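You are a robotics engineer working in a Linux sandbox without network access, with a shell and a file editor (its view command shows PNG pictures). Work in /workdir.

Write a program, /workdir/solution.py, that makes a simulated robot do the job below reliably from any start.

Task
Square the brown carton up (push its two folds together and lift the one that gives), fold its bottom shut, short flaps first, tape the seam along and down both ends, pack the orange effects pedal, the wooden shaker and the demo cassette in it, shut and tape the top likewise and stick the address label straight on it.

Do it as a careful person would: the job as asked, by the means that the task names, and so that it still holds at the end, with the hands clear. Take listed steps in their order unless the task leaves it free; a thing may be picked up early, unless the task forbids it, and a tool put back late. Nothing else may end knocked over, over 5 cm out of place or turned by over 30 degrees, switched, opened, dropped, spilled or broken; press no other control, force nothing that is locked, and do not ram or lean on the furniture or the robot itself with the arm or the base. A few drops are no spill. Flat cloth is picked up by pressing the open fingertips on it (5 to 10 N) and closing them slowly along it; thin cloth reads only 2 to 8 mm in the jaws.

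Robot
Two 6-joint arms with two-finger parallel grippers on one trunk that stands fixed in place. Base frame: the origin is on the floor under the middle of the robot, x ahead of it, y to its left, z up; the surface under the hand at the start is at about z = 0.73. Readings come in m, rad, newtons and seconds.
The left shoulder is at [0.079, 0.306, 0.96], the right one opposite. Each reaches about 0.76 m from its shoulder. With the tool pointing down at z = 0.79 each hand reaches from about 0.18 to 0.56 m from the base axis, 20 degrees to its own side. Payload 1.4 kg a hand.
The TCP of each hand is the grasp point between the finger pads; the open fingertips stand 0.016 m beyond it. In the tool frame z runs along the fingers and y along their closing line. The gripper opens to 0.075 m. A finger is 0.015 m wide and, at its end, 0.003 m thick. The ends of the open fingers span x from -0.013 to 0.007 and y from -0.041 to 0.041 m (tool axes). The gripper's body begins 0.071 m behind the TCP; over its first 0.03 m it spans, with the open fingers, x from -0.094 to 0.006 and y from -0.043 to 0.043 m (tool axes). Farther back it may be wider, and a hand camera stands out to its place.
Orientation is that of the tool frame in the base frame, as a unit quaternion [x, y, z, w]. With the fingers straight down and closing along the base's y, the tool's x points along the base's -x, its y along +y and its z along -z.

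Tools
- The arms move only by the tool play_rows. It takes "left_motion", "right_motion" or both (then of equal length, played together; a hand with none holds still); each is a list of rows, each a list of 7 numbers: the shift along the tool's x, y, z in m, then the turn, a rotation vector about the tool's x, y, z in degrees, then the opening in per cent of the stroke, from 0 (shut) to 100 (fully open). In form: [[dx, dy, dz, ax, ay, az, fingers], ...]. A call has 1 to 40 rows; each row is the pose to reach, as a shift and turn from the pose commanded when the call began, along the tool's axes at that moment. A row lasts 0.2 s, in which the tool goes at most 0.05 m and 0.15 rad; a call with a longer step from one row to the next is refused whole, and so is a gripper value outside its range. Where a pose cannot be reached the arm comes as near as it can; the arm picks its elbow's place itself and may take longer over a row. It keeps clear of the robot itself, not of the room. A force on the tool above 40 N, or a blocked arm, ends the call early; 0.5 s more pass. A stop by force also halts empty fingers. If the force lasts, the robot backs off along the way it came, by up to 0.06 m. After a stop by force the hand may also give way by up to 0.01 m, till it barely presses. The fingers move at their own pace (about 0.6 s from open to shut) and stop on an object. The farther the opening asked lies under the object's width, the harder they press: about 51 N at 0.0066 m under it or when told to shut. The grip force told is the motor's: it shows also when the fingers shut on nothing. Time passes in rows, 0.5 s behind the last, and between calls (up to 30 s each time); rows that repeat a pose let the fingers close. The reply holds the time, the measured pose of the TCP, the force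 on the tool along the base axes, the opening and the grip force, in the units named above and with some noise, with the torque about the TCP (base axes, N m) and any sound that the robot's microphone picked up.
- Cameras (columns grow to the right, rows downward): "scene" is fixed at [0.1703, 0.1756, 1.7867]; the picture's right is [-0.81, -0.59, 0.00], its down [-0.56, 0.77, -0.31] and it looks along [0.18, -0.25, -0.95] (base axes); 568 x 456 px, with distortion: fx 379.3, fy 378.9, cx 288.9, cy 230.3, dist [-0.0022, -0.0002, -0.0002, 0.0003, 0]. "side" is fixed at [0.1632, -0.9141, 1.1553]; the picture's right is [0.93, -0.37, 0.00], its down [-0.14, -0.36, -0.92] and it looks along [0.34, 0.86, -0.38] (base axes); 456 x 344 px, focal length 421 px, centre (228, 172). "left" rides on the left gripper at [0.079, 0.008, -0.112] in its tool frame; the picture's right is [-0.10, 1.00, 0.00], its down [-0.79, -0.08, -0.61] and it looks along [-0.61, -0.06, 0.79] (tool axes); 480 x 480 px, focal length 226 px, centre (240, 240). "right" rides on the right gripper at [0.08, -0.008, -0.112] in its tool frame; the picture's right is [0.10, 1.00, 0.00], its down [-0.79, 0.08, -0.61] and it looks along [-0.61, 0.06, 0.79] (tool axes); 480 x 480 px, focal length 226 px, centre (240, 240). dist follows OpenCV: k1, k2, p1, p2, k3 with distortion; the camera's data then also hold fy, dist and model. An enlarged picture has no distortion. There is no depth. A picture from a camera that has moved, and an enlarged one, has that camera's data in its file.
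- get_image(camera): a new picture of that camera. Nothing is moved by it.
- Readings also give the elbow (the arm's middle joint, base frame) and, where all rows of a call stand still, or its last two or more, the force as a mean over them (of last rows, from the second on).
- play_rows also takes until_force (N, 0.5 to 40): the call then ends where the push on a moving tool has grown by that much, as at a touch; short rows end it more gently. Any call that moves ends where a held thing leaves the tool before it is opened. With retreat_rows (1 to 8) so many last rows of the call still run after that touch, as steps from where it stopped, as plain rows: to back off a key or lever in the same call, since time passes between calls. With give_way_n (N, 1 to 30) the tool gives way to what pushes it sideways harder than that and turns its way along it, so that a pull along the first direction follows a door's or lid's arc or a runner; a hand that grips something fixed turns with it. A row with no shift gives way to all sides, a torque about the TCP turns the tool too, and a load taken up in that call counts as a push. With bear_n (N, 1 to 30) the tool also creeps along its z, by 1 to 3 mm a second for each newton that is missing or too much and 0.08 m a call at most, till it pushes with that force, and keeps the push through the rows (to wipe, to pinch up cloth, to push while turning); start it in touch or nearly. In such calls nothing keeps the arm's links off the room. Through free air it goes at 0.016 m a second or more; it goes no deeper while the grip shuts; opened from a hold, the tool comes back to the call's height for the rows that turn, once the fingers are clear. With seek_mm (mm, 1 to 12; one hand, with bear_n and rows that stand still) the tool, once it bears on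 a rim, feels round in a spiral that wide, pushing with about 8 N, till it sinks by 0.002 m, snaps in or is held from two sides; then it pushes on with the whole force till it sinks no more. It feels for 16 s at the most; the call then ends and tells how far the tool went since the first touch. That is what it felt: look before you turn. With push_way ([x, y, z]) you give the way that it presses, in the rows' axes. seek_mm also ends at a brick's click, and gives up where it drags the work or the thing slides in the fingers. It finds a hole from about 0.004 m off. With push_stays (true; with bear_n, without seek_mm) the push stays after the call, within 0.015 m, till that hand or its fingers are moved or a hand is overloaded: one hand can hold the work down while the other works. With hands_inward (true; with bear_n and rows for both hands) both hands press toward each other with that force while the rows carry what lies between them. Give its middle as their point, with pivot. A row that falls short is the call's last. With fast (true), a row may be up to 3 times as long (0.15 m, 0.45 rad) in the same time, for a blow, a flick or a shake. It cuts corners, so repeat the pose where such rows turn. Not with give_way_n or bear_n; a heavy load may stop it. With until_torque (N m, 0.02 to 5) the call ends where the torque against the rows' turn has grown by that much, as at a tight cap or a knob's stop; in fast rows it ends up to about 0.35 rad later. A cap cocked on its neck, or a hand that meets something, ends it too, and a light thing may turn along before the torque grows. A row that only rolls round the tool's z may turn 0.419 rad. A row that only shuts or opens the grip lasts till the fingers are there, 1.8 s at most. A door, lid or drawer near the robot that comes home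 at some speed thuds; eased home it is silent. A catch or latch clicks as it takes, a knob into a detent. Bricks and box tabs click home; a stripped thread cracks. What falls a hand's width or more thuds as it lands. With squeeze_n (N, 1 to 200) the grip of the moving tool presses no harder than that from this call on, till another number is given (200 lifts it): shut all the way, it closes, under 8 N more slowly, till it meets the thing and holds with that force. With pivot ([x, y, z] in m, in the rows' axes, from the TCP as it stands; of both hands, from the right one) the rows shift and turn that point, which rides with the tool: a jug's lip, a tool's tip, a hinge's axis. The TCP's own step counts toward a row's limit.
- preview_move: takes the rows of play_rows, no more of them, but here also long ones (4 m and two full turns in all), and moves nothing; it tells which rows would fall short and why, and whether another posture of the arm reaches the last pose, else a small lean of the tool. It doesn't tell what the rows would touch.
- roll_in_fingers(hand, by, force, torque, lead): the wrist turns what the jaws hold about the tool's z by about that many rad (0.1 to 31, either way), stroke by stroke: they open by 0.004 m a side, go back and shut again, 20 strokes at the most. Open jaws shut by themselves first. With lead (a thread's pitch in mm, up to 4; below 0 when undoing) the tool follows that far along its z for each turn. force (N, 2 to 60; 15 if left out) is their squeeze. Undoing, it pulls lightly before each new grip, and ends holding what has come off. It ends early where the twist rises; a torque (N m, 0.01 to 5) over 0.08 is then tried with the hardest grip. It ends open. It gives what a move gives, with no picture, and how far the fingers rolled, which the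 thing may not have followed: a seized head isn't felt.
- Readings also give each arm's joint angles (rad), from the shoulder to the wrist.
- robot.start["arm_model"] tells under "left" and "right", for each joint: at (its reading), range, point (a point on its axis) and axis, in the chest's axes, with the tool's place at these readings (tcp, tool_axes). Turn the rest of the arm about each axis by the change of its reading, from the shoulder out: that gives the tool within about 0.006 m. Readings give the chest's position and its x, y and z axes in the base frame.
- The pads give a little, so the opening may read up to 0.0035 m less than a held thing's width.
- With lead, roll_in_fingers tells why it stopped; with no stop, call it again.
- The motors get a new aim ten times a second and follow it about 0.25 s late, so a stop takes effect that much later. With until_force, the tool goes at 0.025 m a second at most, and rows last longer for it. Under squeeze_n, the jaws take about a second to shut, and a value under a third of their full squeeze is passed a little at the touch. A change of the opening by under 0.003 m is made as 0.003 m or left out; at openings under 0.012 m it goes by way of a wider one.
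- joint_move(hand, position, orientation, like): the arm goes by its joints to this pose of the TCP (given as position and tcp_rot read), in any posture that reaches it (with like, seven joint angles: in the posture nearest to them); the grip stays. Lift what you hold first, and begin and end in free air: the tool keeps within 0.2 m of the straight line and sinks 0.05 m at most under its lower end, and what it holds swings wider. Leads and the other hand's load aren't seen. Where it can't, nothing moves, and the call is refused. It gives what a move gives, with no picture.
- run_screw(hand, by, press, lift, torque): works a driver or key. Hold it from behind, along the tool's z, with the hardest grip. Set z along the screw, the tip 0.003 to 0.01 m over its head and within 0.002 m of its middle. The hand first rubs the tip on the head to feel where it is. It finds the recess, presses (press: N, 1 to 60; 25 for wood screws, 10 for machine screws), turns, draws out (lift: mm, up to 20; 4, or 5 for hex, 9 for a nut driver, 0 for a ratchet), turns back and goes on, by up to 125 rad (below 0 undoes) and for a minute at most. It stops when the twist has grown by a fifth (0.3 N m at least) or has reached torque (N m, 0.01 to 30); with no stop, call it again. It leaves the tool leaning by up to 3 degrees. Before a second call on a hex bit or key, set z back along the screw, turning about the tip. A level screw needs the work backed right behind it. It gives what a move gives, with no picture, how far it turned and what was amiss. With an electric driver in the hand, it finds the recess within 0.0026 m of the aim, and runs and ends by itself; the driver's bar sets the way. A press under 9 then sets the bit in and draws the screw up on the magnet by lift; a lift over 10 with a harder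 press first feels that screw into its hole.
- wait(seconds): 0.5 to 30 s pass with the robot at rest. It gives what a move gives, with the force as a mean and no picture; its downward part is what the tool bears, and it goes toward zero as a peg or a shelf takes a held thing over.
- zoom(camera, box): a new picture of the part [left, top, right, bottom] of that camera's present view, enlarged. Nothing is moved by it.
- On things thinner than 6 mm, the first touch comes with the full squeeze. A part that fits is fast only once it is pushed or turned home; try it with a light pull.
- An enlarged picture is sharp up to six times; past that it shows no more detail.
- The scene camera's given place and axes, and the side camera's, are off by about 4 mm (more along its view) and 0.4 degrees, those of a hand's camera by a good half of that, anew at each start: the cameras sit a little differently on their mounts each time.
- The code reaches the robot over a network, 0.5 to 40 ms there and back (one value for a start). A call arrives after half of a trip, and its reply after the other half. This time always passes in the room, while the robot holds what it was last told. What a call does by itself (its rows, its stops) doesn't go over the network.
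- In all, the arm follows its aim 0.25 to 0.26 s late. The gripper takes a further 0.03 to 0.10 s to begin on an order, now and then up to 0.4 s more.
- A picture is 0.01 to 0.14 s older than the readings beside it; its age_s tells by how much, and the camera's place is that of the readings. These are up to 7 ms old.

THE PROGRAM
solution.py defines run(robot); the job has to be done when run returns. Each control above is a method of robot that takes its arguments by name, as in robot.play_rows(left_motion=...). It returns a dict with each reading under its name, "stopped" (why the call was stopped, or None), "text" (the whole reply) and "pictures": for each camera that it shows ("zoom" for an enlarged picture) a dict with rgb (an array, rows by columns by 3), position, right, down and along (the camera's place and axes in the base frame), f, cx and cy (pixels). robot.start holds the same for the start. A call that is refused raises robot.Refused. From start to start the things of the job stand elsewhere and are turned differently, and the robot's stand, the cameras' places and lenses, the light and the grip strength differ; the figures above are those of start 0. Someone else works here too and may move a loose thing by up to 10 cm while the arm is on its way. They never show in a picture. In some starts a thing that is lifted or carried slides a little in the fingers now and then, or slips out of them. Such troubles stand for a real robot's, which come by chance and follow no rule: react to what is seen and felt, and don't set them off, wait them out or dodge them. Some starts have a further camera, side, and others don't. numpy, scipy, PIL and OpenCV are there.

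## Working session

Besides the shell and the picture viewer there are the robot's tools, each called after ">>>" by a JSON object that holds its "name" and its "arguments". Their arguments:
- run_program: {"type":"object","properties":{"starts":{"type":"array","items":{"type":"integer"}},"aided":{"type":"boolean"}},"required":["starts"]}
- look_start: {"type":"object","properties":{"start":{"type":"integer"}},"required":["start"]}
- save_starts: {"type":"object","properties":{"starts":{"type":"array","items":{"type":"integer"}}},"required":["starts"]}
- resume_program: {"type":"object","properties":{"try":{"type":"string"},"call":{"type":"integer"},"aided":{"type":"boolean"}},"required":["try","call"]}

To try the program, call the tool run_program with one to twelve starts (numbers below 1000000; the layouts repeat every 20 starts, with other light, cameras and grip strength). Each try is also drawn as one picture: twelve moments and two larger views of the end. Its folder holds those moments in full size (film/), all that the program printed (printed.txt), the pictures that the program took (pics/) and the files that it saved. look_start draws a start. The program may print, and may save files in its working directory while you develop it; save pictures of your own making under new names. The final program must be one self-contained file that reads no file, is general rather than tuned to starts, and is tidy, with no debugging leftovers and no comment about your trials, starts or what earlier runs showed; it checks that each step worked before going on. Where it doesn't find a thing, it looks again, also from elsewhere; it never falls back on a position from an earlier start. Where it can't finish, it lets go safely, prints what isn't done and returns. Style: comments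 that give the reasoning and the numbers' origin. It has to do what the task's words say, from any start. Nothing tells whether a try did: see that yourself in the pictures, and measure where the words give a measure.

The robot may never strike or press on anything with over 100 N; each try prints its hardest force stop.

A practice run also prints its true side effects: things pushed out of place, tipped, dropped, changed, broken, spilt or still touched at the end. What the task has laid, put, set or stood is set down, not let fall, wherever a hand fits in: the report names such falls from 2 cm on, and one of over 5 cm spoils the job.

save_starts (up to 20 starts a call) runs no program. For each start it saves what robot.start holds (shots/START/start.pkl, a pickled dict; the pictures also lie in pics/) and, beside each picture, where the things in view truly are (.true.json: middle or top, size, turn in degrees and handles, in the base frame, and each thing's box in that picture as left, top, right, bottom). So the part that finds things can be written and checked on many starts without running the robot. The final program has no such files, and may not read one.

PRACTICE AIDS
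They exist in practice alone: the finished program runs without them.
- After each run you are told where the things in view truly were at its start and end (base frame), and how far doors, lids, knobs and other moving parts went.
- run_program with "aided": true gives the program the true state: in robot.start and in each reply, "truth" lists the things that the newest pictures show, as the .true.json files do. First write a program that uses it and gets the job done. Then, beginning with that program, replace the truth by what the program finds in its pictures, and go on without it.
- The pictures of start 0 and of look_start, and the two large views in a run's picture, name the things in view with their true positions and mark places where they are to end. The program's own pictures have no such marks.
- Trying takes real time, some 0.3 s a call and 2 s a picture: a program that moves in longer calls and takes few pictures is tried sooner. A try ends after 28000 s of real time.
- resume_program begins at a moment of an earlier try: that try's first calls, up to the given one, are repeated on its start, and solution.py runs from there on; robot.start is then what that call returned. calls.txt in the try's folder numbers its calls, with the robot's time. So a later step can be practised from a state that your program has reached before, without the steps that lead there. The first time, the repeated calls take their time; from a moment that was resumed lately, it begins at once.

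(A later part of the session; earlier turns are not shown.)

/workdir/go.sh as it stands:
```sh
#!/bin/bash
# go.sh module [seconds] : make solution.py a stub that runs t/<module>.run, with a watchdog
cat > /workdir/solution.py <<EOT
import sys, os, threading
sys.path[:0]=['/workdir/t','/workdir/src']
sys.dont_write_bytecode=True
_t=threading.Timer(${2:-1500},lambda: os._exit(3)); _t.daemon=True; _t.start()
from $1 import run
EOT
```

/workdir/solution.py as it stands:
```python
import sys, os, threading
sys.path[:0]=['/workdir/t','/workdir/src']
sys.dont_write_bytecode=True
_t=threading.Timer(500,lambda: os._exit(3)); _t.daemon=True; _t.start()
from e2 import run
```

```bash
cd /workdir; cat src/j_handle.py src/k_open.py
```

```text
from h_survey import *

LOOSE = ("effects pedal", "shaker", "cassette", "tape gun")
GUN_WEIGHT, GUN_MIDDLE = 4.3, vec(0.025, 0, 0.029)  # N, as the arm feels it; where that acts in the gun's frame


def comfort(ease):
    """The worth of an ease: it falls steeply under a quarter (5 degrees to a joint's stop, or 8 mm of room)."""
    return np.minimum(4 * ease, 0.8 + 0.8 * ease)


def gun_grasp(flipped, lean=15.0):
    """On the handle near the roll, deep enough for the pads to bear the gun's moment; flipped: camera to the roller."""
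    along = xyz(sin(lean), 0, -cos(lean))
    return Pose(vec(-0.055, -0.017, 0.029) + 0.006 * along, aim(along, vec(1 if flipped else -1, 0, 0)))


def grasps(thing):
    """Ways to take a thing from above, across its width: the tool in the thing's frame, and how much each is liked.

    A lean along the thing leaves the pads flat on it. A lean across it (the last array) tips the thing.
    """
    if thing.name == "tape gun":
        lean = vec(0, 15, 30)
        return gun_grasp(False, lean), -np.abs(lean - 15) / 100, 0 * lean
    height = thing.hulls[0][:, 2].max()
    lean, across, side = grid(np.arange(-45, 46, 15), np.arange(-40, 41, 10), (-1, 1))
    along = xyz(sin(lean), 0, -cos(lean))
    tool = tipped(vec(0, 0, max(height - 0.028, 0.006)), aim(along, xyz(side, 0, 0)))
    return tool, -np.abs(lean) / 300 - np.abs(across) / 40, across


def tipping(thing, degrees):
    """A thing's frame, tipped about one of its long lower edges."""
    edge = xyz(0, -np.sign(degrees) * thing.blocks[0].half[1], 0)
    return Pose(edge, turn(vec(1, 0, 0), degrees)) * Pose(-edge)


class Handler(Surveyor):
    """Touching, taking and putting down."""

    def __init__(self, robot):
        super().__init__(robot)
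        self.held = {}  # hand: (thing, the tool in the thing's frame)
        self.zone = []  # the room that the work on the carton will need

    def pressing(self, hand, pose, force):
        """The command for fingertips that are at `pose` and exert `force`."""
        return self.arm[hand].pushing(pose, (force, pose(0, 0, TIP)))

    def tip(self, hand):
        return self.pose(hand)(0, 0, TIP)

    def settle(self, hand, pose, command=None):
        """Go to a pose in free air, and take out the 2 to 4 mm that the joints' friction leaves."""
        self.glide({hand: command or pose}, speed=0.08, hold=1)
        for _ in range(2):
            miss = pose.p - self.pose(hand).p
            if np.linalg.norm(miss) < 0.0015:
                break
            self.glide({hand: self.cmd[hand].moved(np.clip(miss, -0.008, 0.008))}, hold=1)

    def land(self, hand, pose):
        """Set the fingertips down on what should lie at `pose`; returns how much higher it does."""
        for depth in (0.012, 0.02, 0.028):  # the arm gives about 2 mm to a newton
            self.move({hand: pose.moved(-depth * UP)}, speed=0.06)
            if self.force(hand)[2] > 3:
                break
        return (self.tip(hand) - pose(0, 0, TIP))[2]

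    def fixed(self):
        return self.obstacles(self.carton, *(self.things[name] for name in LOOSE))[1:]

    def rate(self, stations, far):
        """The ease of each of several plans; a station is (hand, its pose in each plan, opening, what it works on)."""
        return np.min([np.minimum(self.ease(hand, poses, far, [BENCH_TOP] + near, opening), 1.0)
                       for hand, poses, opening, near in stations], 0)

    def styles_for(self, stations, count, liking):
        """For each of `count` plans, the style that suits one hand best; stations(plans, styles) gives its poses."""
        plan, style = grid(np.arange(count), np.arange(len(liking)))
        own = stations(plan, style)
        ease = self.rate(own, self.fixed())
        roomy = self.rate(own, self.obstacles(self.carton)[1:]) > np.minimum(0.3, ease - 0.01)
        return (comfort(ease) + liking[style] + 0.8 * roomy).reshape(count, -1).argmax(1)

    def judge(self, stations, swept=None):
        """The worth of each of several plans: its ease, less 0.8 for each loose thing that would have to give way.

        `swept` holds, for each plan, the balls that the carton or the gun goes through.
        """
        def scores(far):
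            ease = self.rate(stations, far)
            return ease if swept is None else np.minimum(ease, clearance(swept, far + self.trunk) / 0.03)

        alone = scores(self.fixed())
        each = np.array([alone] + [scores(thing.solid()) for thing in self.on_bench() if thing.name in LOOSE])
        blocking = each < np.minimum(0.3, alone)
        ease = np.where(blocking, 1, each).min(0)
        return comfort(ease) - 0.8 * blocking.sum(0), ease

    def room_for(self, stations, k, swept=None):
        """All that plan k goes through, as an obstacle."""
        balls = [arm_balls(self.arm[h], self.arm[h].solve(poses[k])[0], self.carried(h, w)) for h, poses, w, _ in stations]
        return Cloud("work", np.vstack(balls + ([] if swept is None else [swept[k]])))

    def arrange(self, stations, liking, swept=None):
        """Choose one of the plans for some work on the carton, and put aside the loose things that are in its way."""
        worth, ease = self.judge(stations, swept)
        k = int((worth + liking).argmax())
        log("arrange", k, round(ease[k], 2), round(worth[k], 2), [round(float(self.rate([(h, p[k], w, n)], self.fixed())), 2) for h, p, w, n in stations])  #D
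        if ease[k] < 0:
            raise Failed("there is no room for the hands")
        keep_off = [self.room_for(stations, k, swept)] + self.zone
        for thing in self.on_bench():
            balls = np.vstack([block.balls(0.004) for block in thing.solid()]) if thing.name in LOOSE else None
            if balls is not None and clearance(balls, keep_off) < 0.005:
                self.put_aside(thing, keep_off)
        return k

    def can_take(self, hand, thing, poses):
        """The ease of coming to a thing at these poses, or of leaving it."""
        stations = [(hand, pose, self.opening_for(thing), []) for pose in (poses, poses * Pose(-0.06 * UP))]
        return self.rate(stations, self.obstacles(thing)[1:])

    def ways_to_take(self, hand, thing, choices=None):
        """(score, tool in the thing's frame, tool in the base frame) of the grasps that this hand has room for."""
        tools, liking, across = choices or grasps(thing)
        poses = thing.frame * tipping(thing, across) * tools
        ease = self.can_take(hand, thing, poses)
        scores = np.minimum(3 * ease, 0.8 + ease) + liking
        return [(scores[k], tools[k], poses[k]) for k in np.argsort(-scores) if ease[k] > 0.08]

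    @staticmethod
    def opening_for(thing):
        return min(2 * thing.blocks[0].half[1] + 0.03, 0.075)

    def confirm(self, hand, thing):
        """See with a hand's camera whether a thing still lies where it did; if not, it is looked for anew."""
        others = [hull for other in self.on_bench(thing) for hull in other.shape()]
        place, match = thing.fit([self.look(hand)], place_of(thing.frame), others, (0.008, 0.008, 5))
        far, angle = thing.frame.gap(flat_pose(*place))
        log("confirm", thing.name, round(match, 2), np.round((place - place_of(thing.frame)) * (1000, 1000, 1), 1))  #D
        if match > 0.55 and far < 0.008 and angle < 6 * DEG:
            return True
        self.find(thing)
        return False

    def take(self, hand, thing, tool, pose):
        """Grasp a thing at `pose` and lift it a little. False if it has been moved or wasn't caught."""
        above = pose * Pose(-0.06 * UP)
        self.move({hand: [self.opening_for(thing)]})
        self.travel(hand, above, self.obstacles())
        self.settle(hand, above)
        if not self.confirm(hand, thing):
            return False
        self.move({hand: self.cmd[hand] * Pose(0.06 * UP)}, speed=0.08, hold=1)
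        self.move({hand: [0.0]}, hold=4, squeeze_n=200)
        self.held[hand] = (thing, tool)
        self.load[hand] = placed(np.vstack([block.balls(min(block.half.min(), 0.016)) for block in thing.blocks]), tool.inv())
        self.last_seen, thing.frame = thing.frame, None
        self.move({hand: self.bearing_load(hand, pose.moved(0.03 * UP))}, speed=0.06, hold=1)
        self.check_hold(hand)
        return True

    def bearing_load(self, hand, pose, *loads):
        """The command for a hand that holds something; only the gun is heavy enough to bend the arm."""
        thing, tool = self.held[hand]
        weight = GUN_WEIGHT if thing.name == "tape gun" else 0.5
        return self.arm[hand].pushing(pose, (weight * UP, (pose * tool.inv())(GUN_MIDDLE)), *loads)

    def check_hold(self, hand):
        if self.width(hand) < 0.01:
            raise Slipped(f"the {self.held[hand][0].name} is not in the hand")

    def let_go(self, hand, frame):
        thing, _ = self.held.pop(hand)
        thing.frame, self.load[hand] = frame, np.zeros((0, 4))

    def put(self, hand, frame):
        """Set what a hand holds down on the bench."""
        thing, tool = self.held[hand]
        pose = frame * tool
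        self.travel(hand, self.bearing_load(hand, pose.moved(0.035 * UP)), self.obstacles(), speed=0.15)
        self.check_hold(hand)
        self.settle(hand, pose.moved(0.012 * UP), self.bearing_load(hand, pose.moved(0.012 * UP)))
        self.move({hand: pose.moved(-0.004 * UP)}, speed=0.04, hold=1)
        self.move({hand: [self.opening_for(thing)]}, hold=3)
        self.let_go(hand, frame)
        self.glide({hand: pose * Pose(-0.06 * UP)}, speed=0.1)

    def free_places(self, thing, keep_off):
        """Frames, on a 2 cm grid, where a thing lies well on the bench and has room around it."""
        frames = flat_pose(*grid(np.arange(0.2, 0.7, 0.02), np.arange(-0.66, 0.32, 0.02), np.arange(-90, 91, 15)))
        middle = frames(thing.blocks[-1 if len(thing.blocks) == 1 else 1].frame.p)
        frames = frames[self.ground.depth(middle) > 0.06]
        balls = placed(np.vstack([block.balls(0.025) for block in thing.blocks]), frames)
        free = clearance(balls, self.obstacles(thing)[1:] + self.trunk) > 0.012
        return frames[free][clearance(balls[free], keep_off) > 0.01]

    def shift(self, thing, frames, liking, hands=HANDS):
        """Move a thing to one of these frames, as one hand can do best; again if it slips or is moved."""
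        for _ in range(4):
            plans = []
            for hand in hands:
                for score, tool, pose in self.ways_to_take(hand, thing)[:6]:
                    reach = np.flatnonzero(self.arm[hand].solve(frames * tool)[1] > 0.1)
                    reach = reach[np.argsort(-liking[reach])[:150]]
                    if len(reach):
                        total = np.minimum(3 * self.can_take(hand, thing, frames[reach] * tool), 1.2) + liking[reach]
                        plans.append((score + total.max(), hand, tool, pose, frames[reach[total.argmax()]]))
            if not plans:
                raise Failed(f"the {thing.name} can't be moved")
            score, hand, tool, pose, frame = max(plans, key=lambda plan: plan[0])
            log("shift", thing.name, hand, round(score, 2), place_of(thing.frame), place_of(frame))  #D
            try:
                if not self.take(hand, thing, tool, pose):
                    continue
                self.put(hand, frame)
            except Slipped:
                self.lost(hand)
                continue
            return self.find(thing)
        raise Failed(f"the {thing.name} could not be moved")

    def lost(self, hand):
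        """After a slip: free the hand and find the thing again."""
        thing, tool = self.held[hand]
        below = place_of(self.pose(hand) * tool.inv())
        self.let_go(hand, flat_pose(*below))
        self.glide({hand: [0.075, self.pose(hand).moved(0.04 * UP)]}, speed=0.1)
        self.find(thing)

    def put_aside(self, thing, keep_off):
        frames = self.free_places(thing, keep_off)
        self.shift(thing, frames, self.liking_for(thing, frames))

    def liking_for(self, thing, frames):
        """Places nearby are liked, and for the gun those from which it can be taken for taping."""
        liking = -3 * np.linalg.norm(frames.p - thing.frame.p, axis=1)
        if thing.name == "tape gun":
            liking += 10 * np.minimum(self.arm["right"].solve(frames * gun_grasp(True))[1], 0.2)
        return liking
from j_handle import *

OVERFOLD = 137  # the corners give up to 135 degrees, and from there spring back to about 85


class Opener(Handler):
    """Squares the carton up and stands it on end."""

    def square(self):
        """Open the flat carton to a tube; a harder squeeze is tried if it stays flat."""
        for squeeze in (16, 16, 20, 20, 24):
            self.track()
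            if self.spread(squeeze):
                self.track("flat")
                if self.carton.stance == "lying":
                    return
        raise Failed("the carton does not open")

    def spread(self, squeeze):
        """Push the two folds together, lift the right one and swing it over. False if the carton stays flat."""
        carton = self.carton
        # A plan: where along the folds, and how far the tube is slid before it is swung over, so that its left wall
        # has room to swing out and its mouth lies clear of the robot.
        at, slide, ahead = grid((-0.11, -0.085, -0.04, 0.0, 0.04, 0.085), (0.0, 0.04, 0.08), (-0.04, 0.0, 0.04, 0.08))
        home, away, u = carton.frame, carton.frame * Pose(xyz(slide, ahead, 0)), carton.frame.R[:, 0]

        # A hand's style: its lean outward (1 is 45 degrees), its lean forward, and its camera's side.
        def pusher(frame, at, style, out=0.0, up=0.0):
            return frame * by_tip(xyz(-0.108 - out, at, up), xyz(style[0], style[1], -1), xyz(0, style[2], 0))

        def lifter(frame, at, style, angle, out=0.0, up=0.0):
            return frame * by_tip(xyz(0.105 + out + 0.15 * cos(angle), at, up + 0.15 * sin(angle)),
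                                  xyz(0.3 * min(angle / 60, 1) - style[0], style[1], -1), xyz(0, style[2], 0))

        def saddle(frame, at, style, angle):
            """The right fingers, 26 mm apart, astride the tube's top right edge."""
            half = (180 - angle) / 2
            edge = xyz(LONG + 2 * SHORT * cos(angle), at, CARD / 2 + 2 * SHORT * sin(angle))
            return frame * by_tip(edge - (0.0145 * sin(half) / cos(half) - 0.004) * vec(sin(half), 0, cos(half)),
                                  xyz((0.3 - style[0]) * half / 45, style[1], -1), xyz(0, style[2], 0))

        def stations(hand, k, style):
            if hand == "left":
                poses = [pusher(home, at[k], style, 0.006, 0.003), pusher(away[k], at[k], style, 0, 0.01)]
            else:
                poses = [lifter(home, at[k], style, 0, 0.015, 0.004)] + [saddle(away[k], at[k], style, a) for a in (90, OVERFOLD)]
            return [(hand, pose, 0.006, []) for pose in poses]

        styles = np.array(grid((1.0, 0.7), (-0.5, -0.1, 0.3, 0.6, 0.9, 1.3), (-1, 1)))
        fancy = -(1 - styles[0]) - 0.3 * np.abs(styles[1] - 0.45) - 0.15 * (styles[2] > 0)
        chosen = {h: self.styles_for(lambda k, i: stations(h, k, styles[:, i]), len(at), fancy) for h in HANDS}
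        lying = copy.copy(carton)
        lying.stance = "lying"
        tube = np.vstack([panel.balls(0.012) for shear in (100, OVERFOLD) for panel in lying.panels(shear)[::4]]
                         + [panel.balls(0.012) for panel in lying.panels(80)[1::4]])
        k = self.arrange([station for h in HANDS for station in stations(h, slice(None), styles[:, chosen[h]])],
                         fancy[chosen["left"]] + fancy[chosen["right"]] - 2 * np.abs(at + 0.04) - 1.5 * np.hypot(slide, ahead)
                         + 15 * np.minimum(away(0, -RIM - FLAP, 0)[:, 0] - 0.22, 0)
                         + 15 * np.minimum(self.ground.depth(away.p) - 0.09, 0), placed(tube, away))
        log("spread", at[k], styles[:, chosen["left"][k]], styles[:, chosen["right"][k]], slide[k], ahead[k])  #D
        away = away[k]

        def left(frame, *offsets):
            return pusher(frame, at[k], styles[:, chosen["left"][k]], *offsets)

        def right(frame, *offsets):
            return lifter(frame, at[k], styles[:, chosen["right"][k]], *offsets)

        def touch_down(hand, pose, outward):
            """Land beside a fold, and close to it: a leaning fingertip that is slid along the bench digs in."""
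            for _ in range(3):
                self.settle(hand, pose.moved(0.014 * UP))
                height = self.land(hand, pose)
                if height < 0.004:
                    break
                pose = pose.moved(0.006 * outward)
            log("landed", hand, round(height, 4), np.round(home.inv()(self.tip(hand)), 3))  #D
            return height

        # The right fingers stand 6 mm apart: the lower is a skid, the upper seats in the groove between the layers.
        self.move({"left": [0.0], "right": [0.006]})
        self.travel("left", left(home, 0.003, 0.04), self.obstacles())
        self.travel("right", right(home, 0, 0.01, 0.04), self.obstacles())
        if not self.confirm("right", carton):
            return False
        low = 0.003 + touch_down("left", left(home, 0.003, 0.003), -u)
        skid = 0.004 + touch_down("right", right(home, 0, 0.01, 0.004), u)

        def push(force, angle, pose, down=0.0, frame=home, rise=0.0):
            way = u * cos(0.42 * angle) + UP * sin(0.42 * angle)  # from the one fingertip to the other
            hold_down = 0.0 if rise else 0.5 + 0.2 * force
            self.move({"left": self.pressing("left", left(frame, 0, low + rise), force * u - hold_down * UP),
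                       "right": self.pressing("right", pose.moved(rise * UP), -force * way - down * UP)},
                      speed=0.04, spin=15, hold=2)
            log(now(self), "push", force, angle, np.round(home.inv()(self.tip("left")), 3), np.round(home.inv()(self.tip("right")), 3))  #D
            return np.linalg.norm(self.tip("left") - self.tip("right"))

        push(4, 0, right(home, 0, 0.003, skid), 0.5)
        flat = push(10, 0, right(home, 0, 0.003, skid), 1)
        push(squeeze - 3, 0, right(home, 0, 0.003, skid + 0.008), -0.5)
        for angle, share in ((8, 1), (15, 1), (25, 0.8), (40, 0.6)):
            apart = push(share * squeeze, angle, right(home, angle, 0, skid - 0.003))
        peek(self, "40") #D
        # Open to 40 degrees, the folds are 21 mm nearer. Else it has only been tilted, or a finger has slid over its fold.
        if not 0.01 < flat - apart < 0.035 or self.tip("left")[2] > BENCH + 0.015:
            push(5, 20, right(home, 20, 0, skid))
            push(0, 0, right(home, 0, 0.003, skid + 0.005))
            self.glide({"left": left(home, 0.03, 0.05), "right": right(home, 0, 0.03, 0.05)})
            return False
        for angle, force in ((60, 6), (80, 4.5)):
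            push(force, angle, right(home, angle, 0, skid - 0.003))

        def astride(frame, angle):
            return saddle(frame, at[k], styles[:, chosen["right"][k]], angle)

        self.grip["right"] = 0.026
        push(4.5, 90, astride(home, 90), 1)
        if slide[k] or ahead[k]:
            for frame in (home, away):
                push(4.5, 90, astride(frame, 90), 0, frame, 0.006)
        push(2.5, 104, astride(away, 104), 7, away)
        peek(self, "104") #D

        def swing(angle, down, sideways=0.0):
            self.move({"right": self.pressing("right", astride(away, angle), -sideways * u - down * UP)}, speed=0.04, hold=2)

        # Past the upright and pressed down at its top edge, the tube stays put without the left hand.
        swing(104, 8, 1)
        carton.frame = away
        carton.reshape(stance="lying", shear=OVERFOLD)
        self.glide({"left": [left(away, 0.017, 0.02), left(away, 0.06, 0.1)]})
        self.park("left", self.obstacles(carton), carton.solid()[0].corners())
        for angle, down in ((115, 7), (127, 5), (OVERFOLD, 5)):
            swing(angle, down, 0.3)
        peek(self, "over") #D
        for angle, down in ((120, 1), (105, 0), (88, 0)):
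            swing(angle, down)
        self.move({"right": self.cmd["right"].moved(0.05 * u + 0.05 * UP)}, speed=0.05)
        carton.reshape(shear=85)
        return True

    def stand_up(self, goals, liking):
        """Pinch the upper flap of the lying carton and lift, so that it swings up; set it down at one of `goals`."""
        carton = self.carton
        length, height, bite = carton.depth() + RIM + FLAP, 2 * SHORT * sin(carton.shear) + CARD, 0.024
        # The carton swings about the far edge of its lower wall, which slides on the bench from `start` to `end`.
        start = carton.frame * Pose((0, carton.depth(), 0))
        edge = Pose((2 * SHORT * cos(carton.shear), -length, height - CARD / 2))  # of the upper flap, from there
        shell = np.vstack([block.balls(0.015) for block in carton.blocks]) - (0, carton.depth(), 0, 0)
        # A plan: the goal; the camera's side; the tool's lean along the flap, its place on the flap, and how far
        # short of upright the carton is let go (from 31 degrees short it rocks onto its end).
        goal, side, sway, along, short = grid(np.arange(len(goals.p)), (-1, 1), (-20, 0, 20), (-0.03, 0.0), (0, 7, 14))
        end = (goals * Pose((-SHORT * cos(carton.shear), -height / 2, 0)))[goal]
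        axes = turn(vec(0, 1, 0), sway) @ aim(-UP, xyz(side, 0, 0))

        def sliding(share):
            return flat_pose(*(start.p + share * (end.p - start.p))[:, :2].T,
                             place_of(start)[2] + share * wrap(bearing(end.R[..., 0]) - place_of(start)[2]))

        def tilted(tilt, share):
            return sliding(share) * Pose(R=turn(vec(1, 0, 0), -tilt))

        def pinch(tilt, share, lean, back=0.0):
            """The tool, leaning forward, with the flap's edge between its pads."""
            point = (tilted(tilt, share) * edge)(xyz(along, 0, 0)[:, None])[:, 0]
            return tipped(point, sliding(share).R @ turn(vec(1, 0, 0), lean) @ axes) * Pose((bite - back) * UP)

        stages = [(10, 0.08, 45), (20, 0.2, 45), (32, 0.35, 45), (45, 0.54, 45), (60, 0.75, 30), (74, 0.9, 16), (90 - short, 1, short)]
        poses = [pinch(0, 0, 45, 0.05), pinch(0, 0, 45)] + [pinch(*stage) for stage in stages]
        poses += [pinch(90, 1, short), pinch(90, 1, short, 0.04)]
        swept = np.concatenate([placed(shell, tilted(*stage[:2])) for stage in stages[1::2] + [(90, 1)]], 1)
        k = self.arrange([("right", pose, 0.04, []) for pose in poses[:2] + poses[4::2]],
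                         liking[goal] - np.abs(sway) / 100 - 5 * np.abs(along) - short / 70, swept)
        log("stand", place_of(goals[goal[k]]), side[k], sway[k], along[k], short[k])  #D
        poses = [pose[k] for pose in poses]
        # Coming at 45 degrees, the upper finger takes the flap's face while the lower one passes under its edge.
        raised = bite / 2 * unit(start.R[:, 1] + UP)
        self.move({"right": [bite + 0.016]})
        self.travel("right", poses[0].moved(raised), self.obstacles())
        self.settle("right", poses[1].moved(raised))
        self.move({"right": [0.0]}, hold=6, squeeze_n=10)
        self.move({"right": poses[2:6]}, speed=0.08, spin=25)
        self.move({"right": poses[6:-2]}, speed=0.08, spin=25, squeeze_n=200, hold=1)
        self.move({"right": [0.03] * 3 + poses[-2:]}, speed=0.06)
        carton.frame = goals[goal[k]]
        carton.reshape(stance="standing")
        self.track("lying")
```

```bash
cd /workdir; cat src/l_fold.py src/m_tape.py src/n_turn.py
```

```text
from k_open import *

CREASE = 0.27  # N m: the moment at which a short flap's crease gives, measured with the arm
TUCKED = 165  # from here a short flap springs back to 90 degrees; above 80 it would wedge the long ones
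LONG_REST = 50  # where a long flap springs back to from the level


def ploughing(flap, camera, forward, along):
    """The stages (angle, tool, opening, force, where that acts) of folding a short flap with one hand.

    A sideways push would slide the light carton away. So the open hand comes down astride the flap, and the slope of
    its inner finger ploughs the edge inward with a force that points mostly down. Past the level, the outer finger
    backs the wall and the jaws squeeze the flap against it.
    """
    upright = turn(flap.out, forward) @ aim(-UP, np.multiply.outer(camera, flap.along))
    shift, stages = np.multiply.outer(along, flap.along), []

    def add(angle, tip, lean, opening, force, at):
        tool = tipped(tip + shift + flap.normal(lean) * opening / 2, turn(flap.along, -lean) @ upright)
        stages.append((angle, tool, opening, force, at + shift))

    for angle in (0, 12, 25, 40, 55):
        edge, force = flap.point(angle, FLAP, CARD / 2), CREASE / (FLAP * sin(angle + 10)) if angle else 1.0
        add(angle, edge - 0.024 * flap.direction(55) + 0.007 * flap.normal(55), 55, 0.062, -force * flap.direction(-10), edge)
    for angle, lean, slant in ((72, 42, 8), (87, 22, 2), (100, 3, -3)):
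        point = flap.point(angle, 0.048, 0.003)
        add(angle, point, lean, 0.062, -CREASE / 0.048 * flap.direction(-slant), point)
    for angle in np.linspace(118, TUCKED, 4):
        point = flap.point(angle, np.interp(angle, (100, 165), (0.048, 0.038)), CARD / 2)
        opening = (flap.hinge - point) @ flap.out + np.interp(angle, (100, 135), (0.014, 0.002))
        add(angle, point, 0, opening, -(CREASE / 0.043 * sin(angle) + 1) * UP, point)
    return stages


def on_long_flap(flap, angle, off=0.004):
    """Where a fingertip pushes a long flap: far out for the leverage, yet clear of the other hand at the end."""
    return flap.point(angle, np.interp(angle, (0, 60, 90), (0.058, 0.056, 0.048)), off)


class Folder(Opener):
    """Folds the flaps of the standing carton."""

    def fold_short(self, side):
        carton = self.carton
        styles = grid((-1, 1), np.arange(-30, 31, 10), (-0.04, -0.025, -0.01, 0.01, 0.025, 0.04))
        others = carton.parts([5 - side, 6, 7])
        stations = [("right", tool, opening, others) for _, tool, opening, _, _ in ploughing(carton.flap(side), *styles)]
        k = self.arrange([stations[i] for i in (0, 4, 5, 7, 11)], -2 * np.abs(styles[2]) - np.abs(styles[1]) / 200)
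        log("short", side, [s[k] for s in styles])  #D
        stages = ploughing(carton.flap(side), *(values[k] for values in styles))
        _, first, opening, _, _ = stages[0]
        above = first.moved(0.04 * UP + 0.01 * carton.flap(side).out)
        self.move({"right": [opening]}, squeeze_n=200)
        self.travel("right", above, self.obstacles())
        for angle, tool, opening, force, at in stages:
            self.grip["right"] = opening
            self.move({"right": self.arm["right"].pushing(tool, (force, at))}, speed=0.06, spin=25, hold=1 + 2 * (angle == TUCKED))
            if angle in (55, TUCKED): peek(self, f"short {angle} w={self.width('right')} {self.force('right') @ carton.frame.R // 0.1 / 10}")  #D
        for _, tool, opening, _, _ in stages[10:6:-1]:
            self.grip["right"] = opening
            self.move({"right": tool}, speed=0.06)
        self.move({"right": self.cmd["right"].moved(0.1 * UP)}, speed=0.1)
        carton.flaps[side] = 90
        carton.reshape()

    def plan_long(self, sides):
        """For each hand, its tool axes at four angles of its long flap; and the worst ease among them."""
        carton, axes, plans, worst = self.carton, orientations(), {}, {}
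        for hand in ("left", "right", "left"):
            options, partner = [], plans.get(HANDS[hand == "left"])
            for k, angle in enumerate((0, 30, 60, 90)):
                far = self.obstacles(carton) + ([self.other(hand, partner[k])] if partner else [])
                near = [carton.body()] + carton.parts((6, 7), flaps=(90, 90, angle, angle))
                inward = axes[:, 1, 2] * (1 if hand == "right" else -1)
                poses = tipped(on_long_flap(carton.flap(sides[hand]), angle), axes)
                options.append(self.options(hand, poses, far, near, 0.0, 0.15 * inward))
            plans[hand], worst[hand] = smoothest(options)
        return min(worst.values()), sides, plans

    def fold_long(self):
        """Fold both long flaps at once, so that the two pushes cancel."""
        carton = self.carton
        self.move({h: [0.0] for h in HANDS})
        ease, sides, plans = max((self.plan_long(dict(zip(HANDS, sides))) for sides in ((2, 3), (3, 2))), key=lambda plan: plan[0])
        log("long", round(ease, 2), sides)  #D
        if ease < 0:
            raise Failed("there is no room to fold the long flaps")
        flaps = {h: carton.flap(sides[h]) for h in HANDS}

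        def pushing(hand, angle, force=0.0, off=0.004):
            k = min(int(angle / 30), 2)
            axes = plans[hand][k].toward(plans[hand][k + 1], min(angle / 30 - k, 1)).R
            return self.pressing(hand, tipped(on_long_flap(flaps[hand], angle, off), axes), -force * flaps[hand].normal(angle))

        for h in ("right", "left"):
            self.travel(h, pushing(h, 0, 0, 0.035), self.obstacles())
        self.move({h: pushing(h, 0, 0, 0.012) for h in HANDS}, hold=1)
        force = 1.0
        for angle in (0, 12, 25, 40, 55, 70, 82, 92, 95):
            self.move({h: pushing(h, angle, force) for h in HANDS}, speed=0.06, hold=2)
            # The creases give at about 6 N; each step pushes a newton harder than the last one needed.
            force = np.clip(np.mean([self.force(h) @ flaps[h].normal(angle) for h in HANDS]) + 1, 6, 16)
            if angle in (40, 95): peek(self, f"long {angle} F={force:.1f}")  #D
        self.move({h: [pushing(h, angle) for angle in (75, 55, 35)] + [pushing(h, 35, 0, 0.03)] for h in HANDS}, speed=0.06)
        carton.flaps[2:] = LONG_REST
        carton.reshape(shear=90)

    def drag(self, goals, liking):
        """Pinch a long flap and slide the standing carton to one of these frames."""
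        carton = self.carton
        goal, side, camera, forward = grid(np.arange(len(goals.p)), (2, 3), (-1, 1), (-30, -15, 0, 15, 30))
        flaps = [carton.flap(k, Pose()) for k in range(4)]
        tools = Pose.stack([tipped(flaps[k].point(carton.flaps[k], FLAP - 0.02),
                                   turn(flaps[k].along, -carton.flaps[k]) @ turn(flaps[k].out, lean) @ aim(-UP, way * flaps[k].along))
                            for k, way, lean in zip(side, camera, forward)])
        start, end, back = carton.frame * tools, goals[goal] * tools, Pose(-0.05 * UP)
        k = self.arrange([("right", pose, 0.024, []) for pose in (start * back, start, end, end * back)],
                         liking[goal] - np.abs(forward) / 200, placed(carton.blocks[0].balls(0.015), goals[goal]))
        log("drag", place_of(carton.frame), place_of(goals[goal[k]]), side[k], camera[k], forward[k])  #D
        self.move({"right": [0.024]})
        self.travel("right", start[k] * back, self.obstacles())
        self.settle("right", start[k])
        self.move({"right": [0.0]}, hold=3, squeeze_n=200)
        way = [carton.frame.toward(goals[goal[k]], share) * tools[k] for share in (0.25, 0.5, 0.75, 1)]
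        self.move({"right": way}, speed=0.06, spin=20, hold=2)
        self.move({"right": [0.024] * 3 + [end[k] * back]}, speed=0.08)
        carton.frame = goals[goal[k]]
        self.track()
from l_fold import *

ROLLER, ROLLER_RADIUS = vec(0.1415, -0.05, 0.029), 0.012  # the roller's middle, in the gun's frame
END = LONG + CARD / 2 + ROLLER_RADIUS  # from the carton's middle to that of a roller on an end wall
# The roller's place along the seam and over the top, and the gun's pitch, at the turning points of a strip.
# The tape wraps the roller on one side only, so the gun has to pitch forward as it goes round the carton.
STRIP = ((-END - 0.02, -0.055, -10), (-END, 0.012, -10), (0.04, 0.012, 20), (END, 0.012, 58), (END, -0.062, 58),
         (END, -0.062, 33), (END + 0.05, -0.062, 50))


def gun_at(frame, top, along, up, pitch, aside=0.0):
    """The gun's frame with its roller over the seam, which it follows from right to left."""
    return frame * Pose((-along, aside, top + up), aim(vec(0, -1, 0), vec(sin(pitch), 0, -cos(pitch)))) * Pose(-ROLLER)


def holding(frame, top, lean, yaw=0.0):
    """The open left hand with one fingertip on each long flap."""
    return frame * tipped(xyz(-0.03, 0, top), turn(UP, yaw) @ aim(xyz(sin(lean), 0, -cos(lean)), -UP))


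class Taper(Folder):
    """Tapes the seam with the tape gun."""

    def strip_room(self, frames, top):
        """The right hand's stations for a strip, and the balls that the gun goes through."""
        guns = [gun_at(frames, top, *point) for point in STRIP]
        balls = np.vstack([block.balls(0.025) for block in self.things["tape gun"].blocks])
        return ([("right", gun * gun_grasp(True), 0.024, []) for gun in guns], np.concatenate([placed(balls, gun) for gun in guns], -2))

    def take_gun(self):
        """Take the gun with the camera toward its roller: only so can the wrist follow it round the carton."""
        gun = self.things["tape gun"]
        choices = (Pose.stack([gun_grasp(True)]), vec(0), vec(0))
        for _ in range(5):
            ways = self.ways_to_take("right", gun, choices)
            if not ways:
                frames = self.free_places(gun, self.zone)
                frames = frames[self.arm["right"].solve(frames * gun_grasp(True))[1] > 0.1]
                frames = frames[self.can_take("right", gun, frames * gun_grasp(True)) > 0.3]
                self.shift(gun, frames, self.liking_for(gun, frames))
                continue
            try:
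                if self.take("right", gun, *ways[0][1:]):
                    return
            except Slipped:
                self.lost("right")
        raise Failed("the tape gun could not be taken")

    def tape(self):
        carton = self.carton
        top = 2 * carton.body().half[2]
        stations, swept = self.strip_room(Pose.stack([carton.frame]), top)
        self.arrange(stations, 0.0, swept)
        self.park("left", self.obstacles())
        self.take_gun()
        rest, tool = self.last_seen, self.held["right"][1]
        self.travel("right", self.bearing_load("right", gun_at(carton.frame, top, -END - 0.04, 0, -10) * tool), self.obstacles(), 0.15)
        self.check_hold("right")
        self.hold_shut(top)
        self.lay_strip(top)
        self.glide({"left": [self.pose("left"), self.pose("left").moved(0.06 * UP + 0.02 * carton.frame.R[:, 1])]}, speed=0.08)
        self.park("left", self.obstacles(), np.vstack(carton.shape()))
        self.put("right", rest)

    def hold_shut(self, top):
        """Press both long flaps down with the left hand; its 16 N also keep the carton from sliding."""
        carton = self.carton
        lean, yaw = grid(np.arange(20, 66, 5), np.arange(-20, 21, 10))
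        poses = holding(carton.frame, top, lean, yaw)
        ease = self.rate([("left", poses.moved(rise * UP), 0.06, [carton.body()]) for rise in (0, 0.06)], self.obstacles(carton)[1:])
        pose = poses[int((ease - np.abs(yaw) / 100 - np.abs(lean - 40) / 200).argmax())]
        log("holder", round(ease.max(), 2))  #D
        self.move({"left": [0.06]})
        self.travel("left", pose.moved(0.08 * UP), self.obstacles())
        self.move({"left": [pose.moved(0.045 * UP), self.pressing("left", pose.moved(0.02 * UP), -9 * UP),
                            self.pressing("left", pose, -16 * UP)]}, speed=0.06, hold=2)
        peek(self, f"held {carton.frame.inv()(self.tip('left'))} {self.force('left')}")  #D
        carton.flaps[2:] = 90
        carton.reshape()

    def stand_by(self, top):
        """Move the left hand from the seam to the far flap, where the gun passes it."""
        carton, tool = self.carton, self.held["right"][1]
        far = self.obstacles(carton) + [self.other("left", gun_at(carton.frame, top, *point) * tool)
                                        for point in ((-0.03, 0.012, -5),) + STRIP[2:6]]
        axes = orientations()
        options = [self.options("left", tipped(carton.frame(-along, 0.06, top), axes), far, [carton.body()], 0.0) for along in (0, 0.03, 0.06, 0.09)]
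        poses, scores = max(options, key=lambda option: option[1].max())
        pose, now = poses[int(scores.argmax())], self.pose("left")
        log("stand by", round(scores.max(), 2), carton.frame.inv()(pose(0, 0, TIP)))  #D
        self.move({"left": [now, now.moved(0.04 * UP - 0.02 * carton.frame.R[:, 0]), 0.0]}, speed=0.06)
        self.travel("left", pose.moved(0.03 * UP), self.obstacles())
        self.move({"left": [pose, self.pressing("left", pose, -14 * UP)]}, speed=0.06, hold=1)

    def lay_strip(self, top):
        """Roll the tape up the right end, along the seam and down the left end, and cut it."""
        frame, tool = self.carton.frame, self.held["right"][1]

        def roller():
            x, y, z = frame.inv()((self.pose("right") * tool.inv())(ROLLER))
            return -x, z - top

        def roll(along, up, pitch, forward=0.0, down=0.0, aside=0.0, hold=1):
            gun = gun_at(frame, top, along, up, pitch, aside)
            command = self.bearing_load("right", gun * tool, (-forward * frame.R[:, 0] - down * UP, gun(ROLLER)))
            self.move({"right": command}, speed=0.04, spin=15, hold=hold)
            self.check_hold("right")
            log(now(self), "roll", np.round([along * 1000, up * 1000, pitch, forward, down]), np.round(1000 * frame.inv()((self.pose("right") * tool.inv())(ROLLER)) * (-1, 1, 1) - (0, 0, 1000 * top)), np.round((self.force("right") + 4.3 * UP) @ frame.R))  #D
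            return roller()

        roll(*STRIP[0])
        roll(-END, -0.055, -10, 2, hold=2)
        wall = roll(-END + 0.004, -0.055, -10, 4, hold=2)[0]
        # Pushed at the wall, the roller is raised until it snaps over the edge. It would fall back if pressed down before.
        for up in np.arange(-0.012, 0.031, 0.003):
            along, level = roll(wall + max(up, 0), up, -10, 4)
            if along > wall + 0.022:
                break
        else:
            raise Failed("the roller does not get over the carton's edge")
        for along, down in zip(np.linspace(along + 0.01, -0.03, 3), (3, 5, 5)):
            roll(along, level, -5, 2, down, hold=2)
        peek(self, "first end")  #D
        self.stand_by(top)
        level, edge = roller()[1], wall + 2 * END - 2 * ROLLER_RADIUS
        for along, pitch in ((0.04, 20), (0.07, 45), (edge, 58)):
            roll(along, level, pitch, 1.5, 5, hold=2)
        level = roller()[1]
        for along in edge + np.arange(0.006, 0.06, 0.006):
            wall, up = roll(along, level, 58, 1.5, 4)
            if up < level - 0.008:
                break
        else:
            raise Failed("the roller does not find the carton's far edge")
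        wall = roll(wall, level - 0.024, 58, -2)[0]
        for up in (-0.03, -0.062):
            roll(wall, level - ROLLER_RADIUS + up, 58, -4, 1)
        peek(self, "second end")  #D
        # Pitched back, the gun brings its blade onto the tape, at 39 degrees.
        wall, up = roller()
        for pitch in (45, 33):
            roll(wall, up, pitch, -3, hold=2)
        roll(wall + 0.03, up, 45)
        roll(wall + 0.05, up, 50, aside=-0.04)
        roll(wall + 0.05, up + 0.02, 50, aside=-0.09)
        peek(self, "cut")  #D
from m_tape import *

# Held between two fingertips high up near its front, the carton swings with its open end toward the robot.
# Their way, in its frame: up, down till the far edge of that end stands on the bench, and in an arc round that edge.
SWING = [vec(0, -0.042, z) for z in (0.14, 0.16, 0.18)] + [vec(0, -0.022, 0.2)]
SWING += [vec(0, -0.075, up) + turn(vec(1, 0, 0), -angle) @ vec(0, -0.12, 0.14)
          for angle, up in ((60, 0.025), (60, -0.002), (70, -0.003), (80, -0.003), (90, -0.004))]
SWING_ROOM = span((-0.108, 0.108), (-0.1, 0.125), (0, 0.18))
SIDE = {"left": -1, "right": 1}


class Turner(Taper):
    """Chooses where the carton is worked on, brings it there and turns it over."""

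    def work_room(self, frames, tops):
        """The stations that matter most for the choice of a work place, and the balls swept there."""
        stations, swept = [], [placed(SWING_ROOM.balls(0.02), frames)]
        for top in tops:
            own, balls = self.strip_room(frames, top)
            stations += own + [("left", holding(frames, top + rise, 55), 0.06, []) for rise in (0, 0.06)]
            swept.append(balls)
        if max(tops) > 0.15:
            for h, lean, yaw in (("left", 60, 20), ("right", 45, -40)):
                axes = turn(UP, yaw) @ aim(vec(-SIDE[h] * sin(lean), 0, -cos(lean)), -UP)
                stations += [(h, frames * tipped(point + (SIDE[h] * 0.12, 0, 0), axes), 0.0, []) for point in SWING[::4]]
        return stations, np.concatenate(swept, -2)

    def work_places(self, tops, frames=None):
        """Frames for the standing carton, the best first, and their worth for closing it at these heights."""
        frames = frames or flat_pose(*grid(np.arange(0.38, 0.53, 0.02), np.arange(-0.32, -0.02, 0.02), np.arange(-95, -59, 7)))
        worth = self.judge(*self.work_room(frames, tops))[0]
        worth += 15 * np.minimum(self.ground.depth(frames(SWING_ROOM.corners()[::2] * 0.9)).min(-1), 0)
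        # Of equally good places, those in the middle of what the arms can do leave the most room for error.
        worth -= 2 * np.linalg.norm(frames.p[:, :2] - (0.44, -0.17), axis=1) + np.abs(bearing(frames.R[..., 0]) + 76) / 100
        order = np.argsort(-worth)[:24]
        log("places", np.round(place_of(frames[order[0]]), 3), np.round(worth[order[[0, -1]]], 2))  #D
        return frames[order], worth[order]

    def reserve(self, tops):
        """Keep the best work place free of loose things from now on."""
        stations, swept = self.work_room(self.work_places(tops)[0][:1], tops)
        self.zone = [self.room_for(stations, 0, swept)]

    def bring_to_work(self, tops):
        """Slide the carton back if it has strayed to where the gun can't follow it."""
        for _ in range(3):
            here = self.work_places(tops, Pose.stack([self.carton.frame]))[1][0]
            frames, worth = self.work_places(tops)
            if here > min(worth[0] - 0.35, 0.9):
                return
            self.drag(frames, worth)

    def lay_down(self):
        """Lay the carton, which stands on its open end, on its far wall."""
        carton = self.carton
        frame, u = carton.frame, carton.frame.R[:, 0]
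        self.move({h: [0.0] for h in HANDS})
        wall = span((-0.108, 0.108), (-0.2, 0.2), (-0.05, 0.35)).within(frame)
        tools = {}
        for h in HANDS:
            axes = frame.R @ turn(vec(0, 1, 0), SIDE[h] * 90) @ orientations(60)
            options = [self.options(h, tipped(frame(point) + SIDE[h] * 0.108 * u, axes), self.obstacles(carton), [wall], 0.0,
                                    0.3 * np.abs(axes[..., 2] @ u)) for point in SWING]
            tools[h], ease = smoothest(options, weight=2)
            log("lay", h, round(ease, 2))  #D
        self.arrange([(h, Pose.stack([pose]), 0.0, []) for h in HANDS for pose in tools[h][::4]], 0.0,
                     placed(SWING_ROOM.balls(0.02), frame)[None])

        def beside(hand, k, gap, rise=0.0):
            return tools[hand][k].moved(SIDE[hand] * gap * u + rise * UP)

        def squeezing(hand, k, force=7.0):
            return self.pressing(hand, tools[hand][k], -SIDE[hand] * force * u + 0.4 * UP)

        for h in HANDS:
            self.travel(h, beside(h, 0, 0.03, 0.02), self.obstacles())
        self.move({h: [beside(h, 0, 0.012), squeezing(h, 0, 2), squeezing(h, 0)] for h in HANDS}, speed=0.04, hold=2)
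        for k in range(1, len(SWING)):
            self.move({h: squeezing(h, k) for h in HANDS}, speed=0.06)
            if k in (3, 5, 8): peek(self, f"lay {k}")  #D
        self.move({h: [tools[h][-1], beside(h, -1, 0.03, 0.02)] for h in HANDS}, speed=0.05)
        carton.frame = frame * Pose((0, FLAP + RIM - 0.075, 0))
        carton.reshape(stance="lying", sealed=True, flaps=np.zeros(4))
        self.track()
```

```bash
cd /workdir; cat t/dbg.py t/r2.py t/r3.py t/r4.py t/off.py t/offp.py t/p3.py
```

```text
import pickle, os, json, glob, types, traceback, time
from h_survey import *
from PIL import Image
np.set_printoptions(precision=4,suppress=True,linewidth=200)
_log=None
def log(*a):
    global _log
    if _log is None: _log=open('log.txt','a')
    print(*a,file=_log); _log.flush()
import builtins; builtins.log=log
OFF=[0]; TRUTH={}; SHOTS=[]
def now(b): return f"[{OFF[0]+b.robot._n-1} t={b.state['t']:.0f}]"
def st(b,h,tag=''):
    P=b.pose(h); e=P.p-b.cmd[h].p
    log(now(b),f"{tag} {h}: tip",np.round(P(0,0,TIP)*1000).astype(int),'lag',np.round(e*1000).astype(int),'F',b.force(h),'w',b.width(h))
def carton_truth(b):
    T=b.state.get('truth') or []
    c=[t for t in T if t['name']=='brown carton']
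    sh=lambda n:''.join(w[0] for w in n.split()[2:])
    A={sh(t['name']):t['now'] for t in T if 'now' in t and 'carton' in t['name']}
    th=A.get('lw',A.get('rw',180-A.get('bw',999)))
    return f'th={th:.0f} '+' '.join(f"{k}={A[k]:.0f}" for k in sorted(A,key=lambda k:k[::-1]) if k[-1]=='f' and abs(A[k])>1.5)+' '+' '.join(f"{t['centre']} {t['yaw']:.0f} {t['tilt']}" for t in c)
builtins.st=st; builtins.now=now; builtins.carton_truth=carton_truth
def peek(b,tag='',X=None,r=0.22,cam='side'):
    """a picture for my own eyes, and the carton's true state"""
    P=b.robot.start.get('pictures',{}) if not hasattr(b,'allcams') else b.allcams
    if cam not in P: cam='scene'
    X=b.things['carton'].middle() if X is None else X
    v=View(P[cam]); u=v.pixel(X); k=r*v.f[0]/v.pose.inv()(X)[2]
    try:
        r=b.call('zoom',camera=cam,box=np.clip([u[0]-k,u[1]-k*.8,u[0]+k,u[1]+k*.8],0,np.r_[v.size,v.size]).tolist())
        n=OFF[0]+b.robot._n-1; save(f'pk{n:03d}',r['pictures']['zoom']['rgb']); open('peeks.txt','a').write(f'{n:03d} {tag}\n')
    except b.robot.Refused as e: log('zoom refused')
    log(now(b),'peek',tag,carton_truth(b))
builtins.peek=peek
_call=Body.call
def _spy(self,name,**a):
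    r=_call(self,name,**a)
    for t in r.get('truth') or []: TRUTH[t['name']]=t
    if r.get('stopped'): log(now(self),"  !!",r['stopped'][:110])
    if name=='play_rows' and not r.get('stopped') and re.search('short|near as|clear of',r['text']): log(now(self),'  !!',[l[:200] for l in r['text'].split('\n') if re.search('short|near as|clear of',l)])
    H=[l for l in r.get('text','').split('\n') if 'sound' in l or 'microphone' in l]
    if H: log(now(self),'  !! heard:',H)
    return r
Body.call=_spy
_dev=Looker.develop
def _develop(self,camera,data):
    p=_dev(self,camera,data); self.last=p; return p
Looker.develop=_develop
def keep(name,obj): pickle.dump(obj,open(name+'.pkl','wb'))
def drawn(view,hulls,im=None,col=(255,0,255)):
    im=view.rgb.copy() if im is None else im
    for h in hulls: cv2.polylines(im,[cv2.convexHull((view.pixel(h).clip(-5e3,5e3)*16).round().astype(np.int32))],True,col,1,cv2.LINE_AA,4)
    return im
def save(name,rgb): Image.fromarray(np.ascontiguousarray(rgb)).save(name+'.png')
NAMES={'effects pedal':('orange effects pedal',90),'shaker':('wooden shaker',90),'cassette':('demo cassette',0),'label':('address label',90),'tape gun':('tape gun',0)}
def errors(b):
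    out=[]
    for k,(v,o) in NAMES.items():
        t=b.things[k]; x=[t for n,t in TRUTH.items() if v in n and 'centre' in t]
        if x and t.frame is not None: out.append(f"{k[:3]} {np.round((t.frame.p[:2]-x[0]['centre'][:2])*1000)} {wrap(bearing(t.frame.R[:,0])-x[0]['yaw']-o,180):.1f}")
    log('errors',*out)
def key(state): return '%.2f_%.4f_%.4f'%(state['t'],sum(state['left_position']),sum(state['right_position']))
def stages(robot,cls,steps):
    """steps: list of (name, function(b))"""
    done=None
    if robot.start['t']>0:
        num=lambda k: np.array([float(x) for x in k.split('_')])
        far=lambda f: np.abs((num(os.path.basename(f)[:-4])-num(key(robot.start)))*(1,300,300)).sum()
        f=min(glob.glob('/workdir/ck/*.pkl'),key=far); log('resume',f,key(robot.start))
        d,start,done,OFF[0]=pickle.load(open(f,'rb'))
        b=cls(types.SimpleNamespace(start=start)); b.__dict__.update(d); b.robot=robot
        b.state.update({k:v for k,v in robot.start.items() if k!='pictures'})
    else:
        start=dict(robot.start); b=cls(robot); b.allcams=start['pictures']
    names=[n for n,_ in steps]
    for name,s in steps[names.index(done)+1 if done else 0:]:
        t0=time.time()
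        try: s(b)
        except Exception:
            log(traceback.format_exc()[-600:]); peek(b,'failed') if b.things['carton'].frame is not None else 0; return
        b.wait(0.5); n=OFF[0]+robot._n-1
        pickle.dump(({k:v for k,v in b.__dict__.items() if k not in('robot','last')},start,name,n),open(f'/workdir/ck/{key(b.state)}.pkl','wb'))
        os.symlink(f'/workdir/ck/{key(b.state)}.pkl',f'ck_{name}.pkl') if 0 else open('marks.txt','a').write(f'{name} {n} {key(b.state)}\n')
        log(f'MARK {name} call {n} t={b.state["t"]:.0f} real {time.time()-t0:.0f}')
from dbg import *
from k_open import *
import g_things
_tr=Carton.track
def tr(self,picture,ignore):
    if self is not B[0].carton: return _tr(self,picture,ignore)
    m=_tr(self,picture,ignore); b=B[0]
    log(now(b),'track',round(m,2),np.round(place_of(self.frame),3),round(self.shear),np.round(self.flaps),'| true',carton_truth(b),terr(b))
    k=f'trk{b.robot._n+OFF[0]:03d}'; keep(k,(picture.view,b.tints['scene'],picture.hidden,ignore,copy.copy(self),b.state.get('truth'))); save(k,drawn(picture.view,self.shape()))
    return m
def terr(b):
    t=[t for t in b.state.get('truth') or [] if t['name']=='brown carton']
    if not t or b.carton.stance=='flat': return ''
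    d=min((b.carton.parts([k])[0].frame.p-t[0]['centre'] for k in (2,3)),key=np.linalg.norm)
    return f"err {np.round(d*1000)} {wrap(bearing(b.carton.frame.R[:,0])-t[0]['yaw'],180):.1f}"
Carton.track=tr
B=[None]
class Dev(Opener):
    def __init__(s,r): super().__init__(r); B[0]=s
def survey(b): b.survey(); errors(b)
def stand(b):
    x=min(0.44,b.carton.frame.p[0]+0.03); b.stand_up(flat_pose(x,-0.2,-80))
def run(robot): stages(robot,Dev,[('survey',survey),('square',Opener.square),('stand',stand)])
from r2 import *
from n_turn import *
class Dev(Turner):
    def __init__(s,r): super().__init__(r); B[0]=s
T1,T2=0.179,0.105
def square(b): b.reserve((T1,T2)); b.square(); errors(b)
def stand(b):
    for _ in range(3):
        if b.carton.stance=="lying": b.stand_up(*b.work_places((T1,T2)))
def short(b):
    for s in (1,0): b.fold_short(s); b.track()
def long(b): b.fold_long(); b.track()
def bring(b): b.bring_to_work((T1,))
def tape(b): b.tape(); b.track()
def stand2(b): b.stand_up(*b.work_places((T2,)))
STEPS=[('survey',survey),('square',square),('stand',stand),('short',short),('long',long),('bring',bring),('tape',tape),('lay',Turner.lay_down),('stand2',stand2)]
def run(robot): stages(robot,Dev,STEPS)
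from r3 import *
def run(robot): stages(robot,Dev,STEPS[:4])
import sys, pickle, json, glob, time, os
sys.path.insert(0,'/workdir/src'); sys.dont_write_bytecode=True
from f_look import *
from PIL import Image
np.set_printoptions(precision=4,suppress=True,linewidth=200)
class Fake:
    def __init__(s,n): s.start=n if isinstance(n,dict) else pickle.load(open(f'/workdir/shots/{n}/start.pkl','rb'))
def things(n):
    T={}
    for f in glob.glob(f'/workdir/shots/{n%20}/pics/*.true.json'):
        for t in json.load(open(f))['things']: T[t['name']]=t
    return T
def setq(b,qs,w=0.075):
    for h in HANDS:
        q=np.zeros(7); q[Kinematics.REAL]=qs[h]; b.state[h+'_joint angles']=q; P=b.read[h].chain(qs[h])[0]
        b.state[h+'_position']=P.p; b.state[h+'_tcp_rot']=Rotation.from_matrix(P.R).as_quat(); b.state[h+'_grip_width']=w
def drawn(view,hulls,im=None,col=(255,0,255)):
    im=view.rgb.copy() if im is None else im
    for h in hulls: cv2.polylines(im,[cv2.convexHull((view.pixel(h)*16).round().astype(np.int32))],True,col,1,cv2.LINE_AA,4)
    return im
def sheet(ims,cols,w,name='a'):
    ims=[cv2.resize(i,(w,int(w*i.shape[0]/i.shape[1])),interpolation=cv2.INTER_AREA) for i in ims]
    rows=[]
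    for k in range(0,len(ims),cols):
        r=ims[k:k+cols]; H=max(i.shape[0] for i in r)
        rows.append(np.hstack([np.pad(i,((0,H-i.shape[0]),(0,0),(0,0))) for i in r]+[np.zeros((H,w,3),np.uint8)]*(cols-len(r))))
    Image.fromarray(np.vstack(rows)).save(f'/workdir/v/{name}.png')
from off import *
import builtins
builtins.log=print; builtins.peek=lambda *a,**k:None; builtins.now=lambda b:''
GUNS={9:(424,-571,10),4:(442,-421,16),6:(432,-489,20),12:(267,-332,-45),13:(397,-500,0),0:(512,-526,8),18:(489,-389,4),1:(484,-447,18),2:(452,-431,15),3:(475,-490,15),5:(535,-460,5),7:(445,-535,0),8:(455,-470,10),10:(640,-510,0),11:(420,-530,20),14:(425,-545,8),15:(440,-440,15),16:(440,-640,10),17:(435,-490,10),19:(435,-420,12)}
def world(n,cls):
    b=cls(Fake(n)); T=things(n); from g_things import Ground
    for k,(v,o) in {'effects pedal':('orange effects pedal',90),'shaker':('wooden shaker',90),'cassette':('demo cassette',0),'label':('address label',90)}.items():
        if v in T: b.things[k].frame=flat_pose(*T[v]['centre'][:2],wrap(T[v]['yaw']+o,180))
    t=T.get('brown carton')
    if t: b.carton.frame=flat_pose(*t['centre'][:2],t['yaw'])
    else: t=T['brown carton inside']; b.carton.frame=flat_pose(*t['top'][:2],t['yaw'])*Pose((0,0.045,0))
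    g=GUNS[n]; b.things['tape gun'].frame=flat_pose(g[0]/1000,g[1]/1000,g[2])
    b.ground=Ground(b.develop('scene',b.lens['scene']),[k.corners() for t in b.on_bench() for k in t.solid()])
    b.ground.blocks=[k for k in b.ground.blocks if k.name=='sign' or k.frame.p[1]>0.15]
    return b
from offp import *
from n_turn import *
for n in map(int,sys.argv[1:]):
    b=world(n,Turner); t0=time.time(); print(n,end=' '); b.work_places((0.179,0.105))
print(time.time()-t0)
```

```bash
cd /workdir; ./go.sh r3 1500
```

```text
(no output)
```

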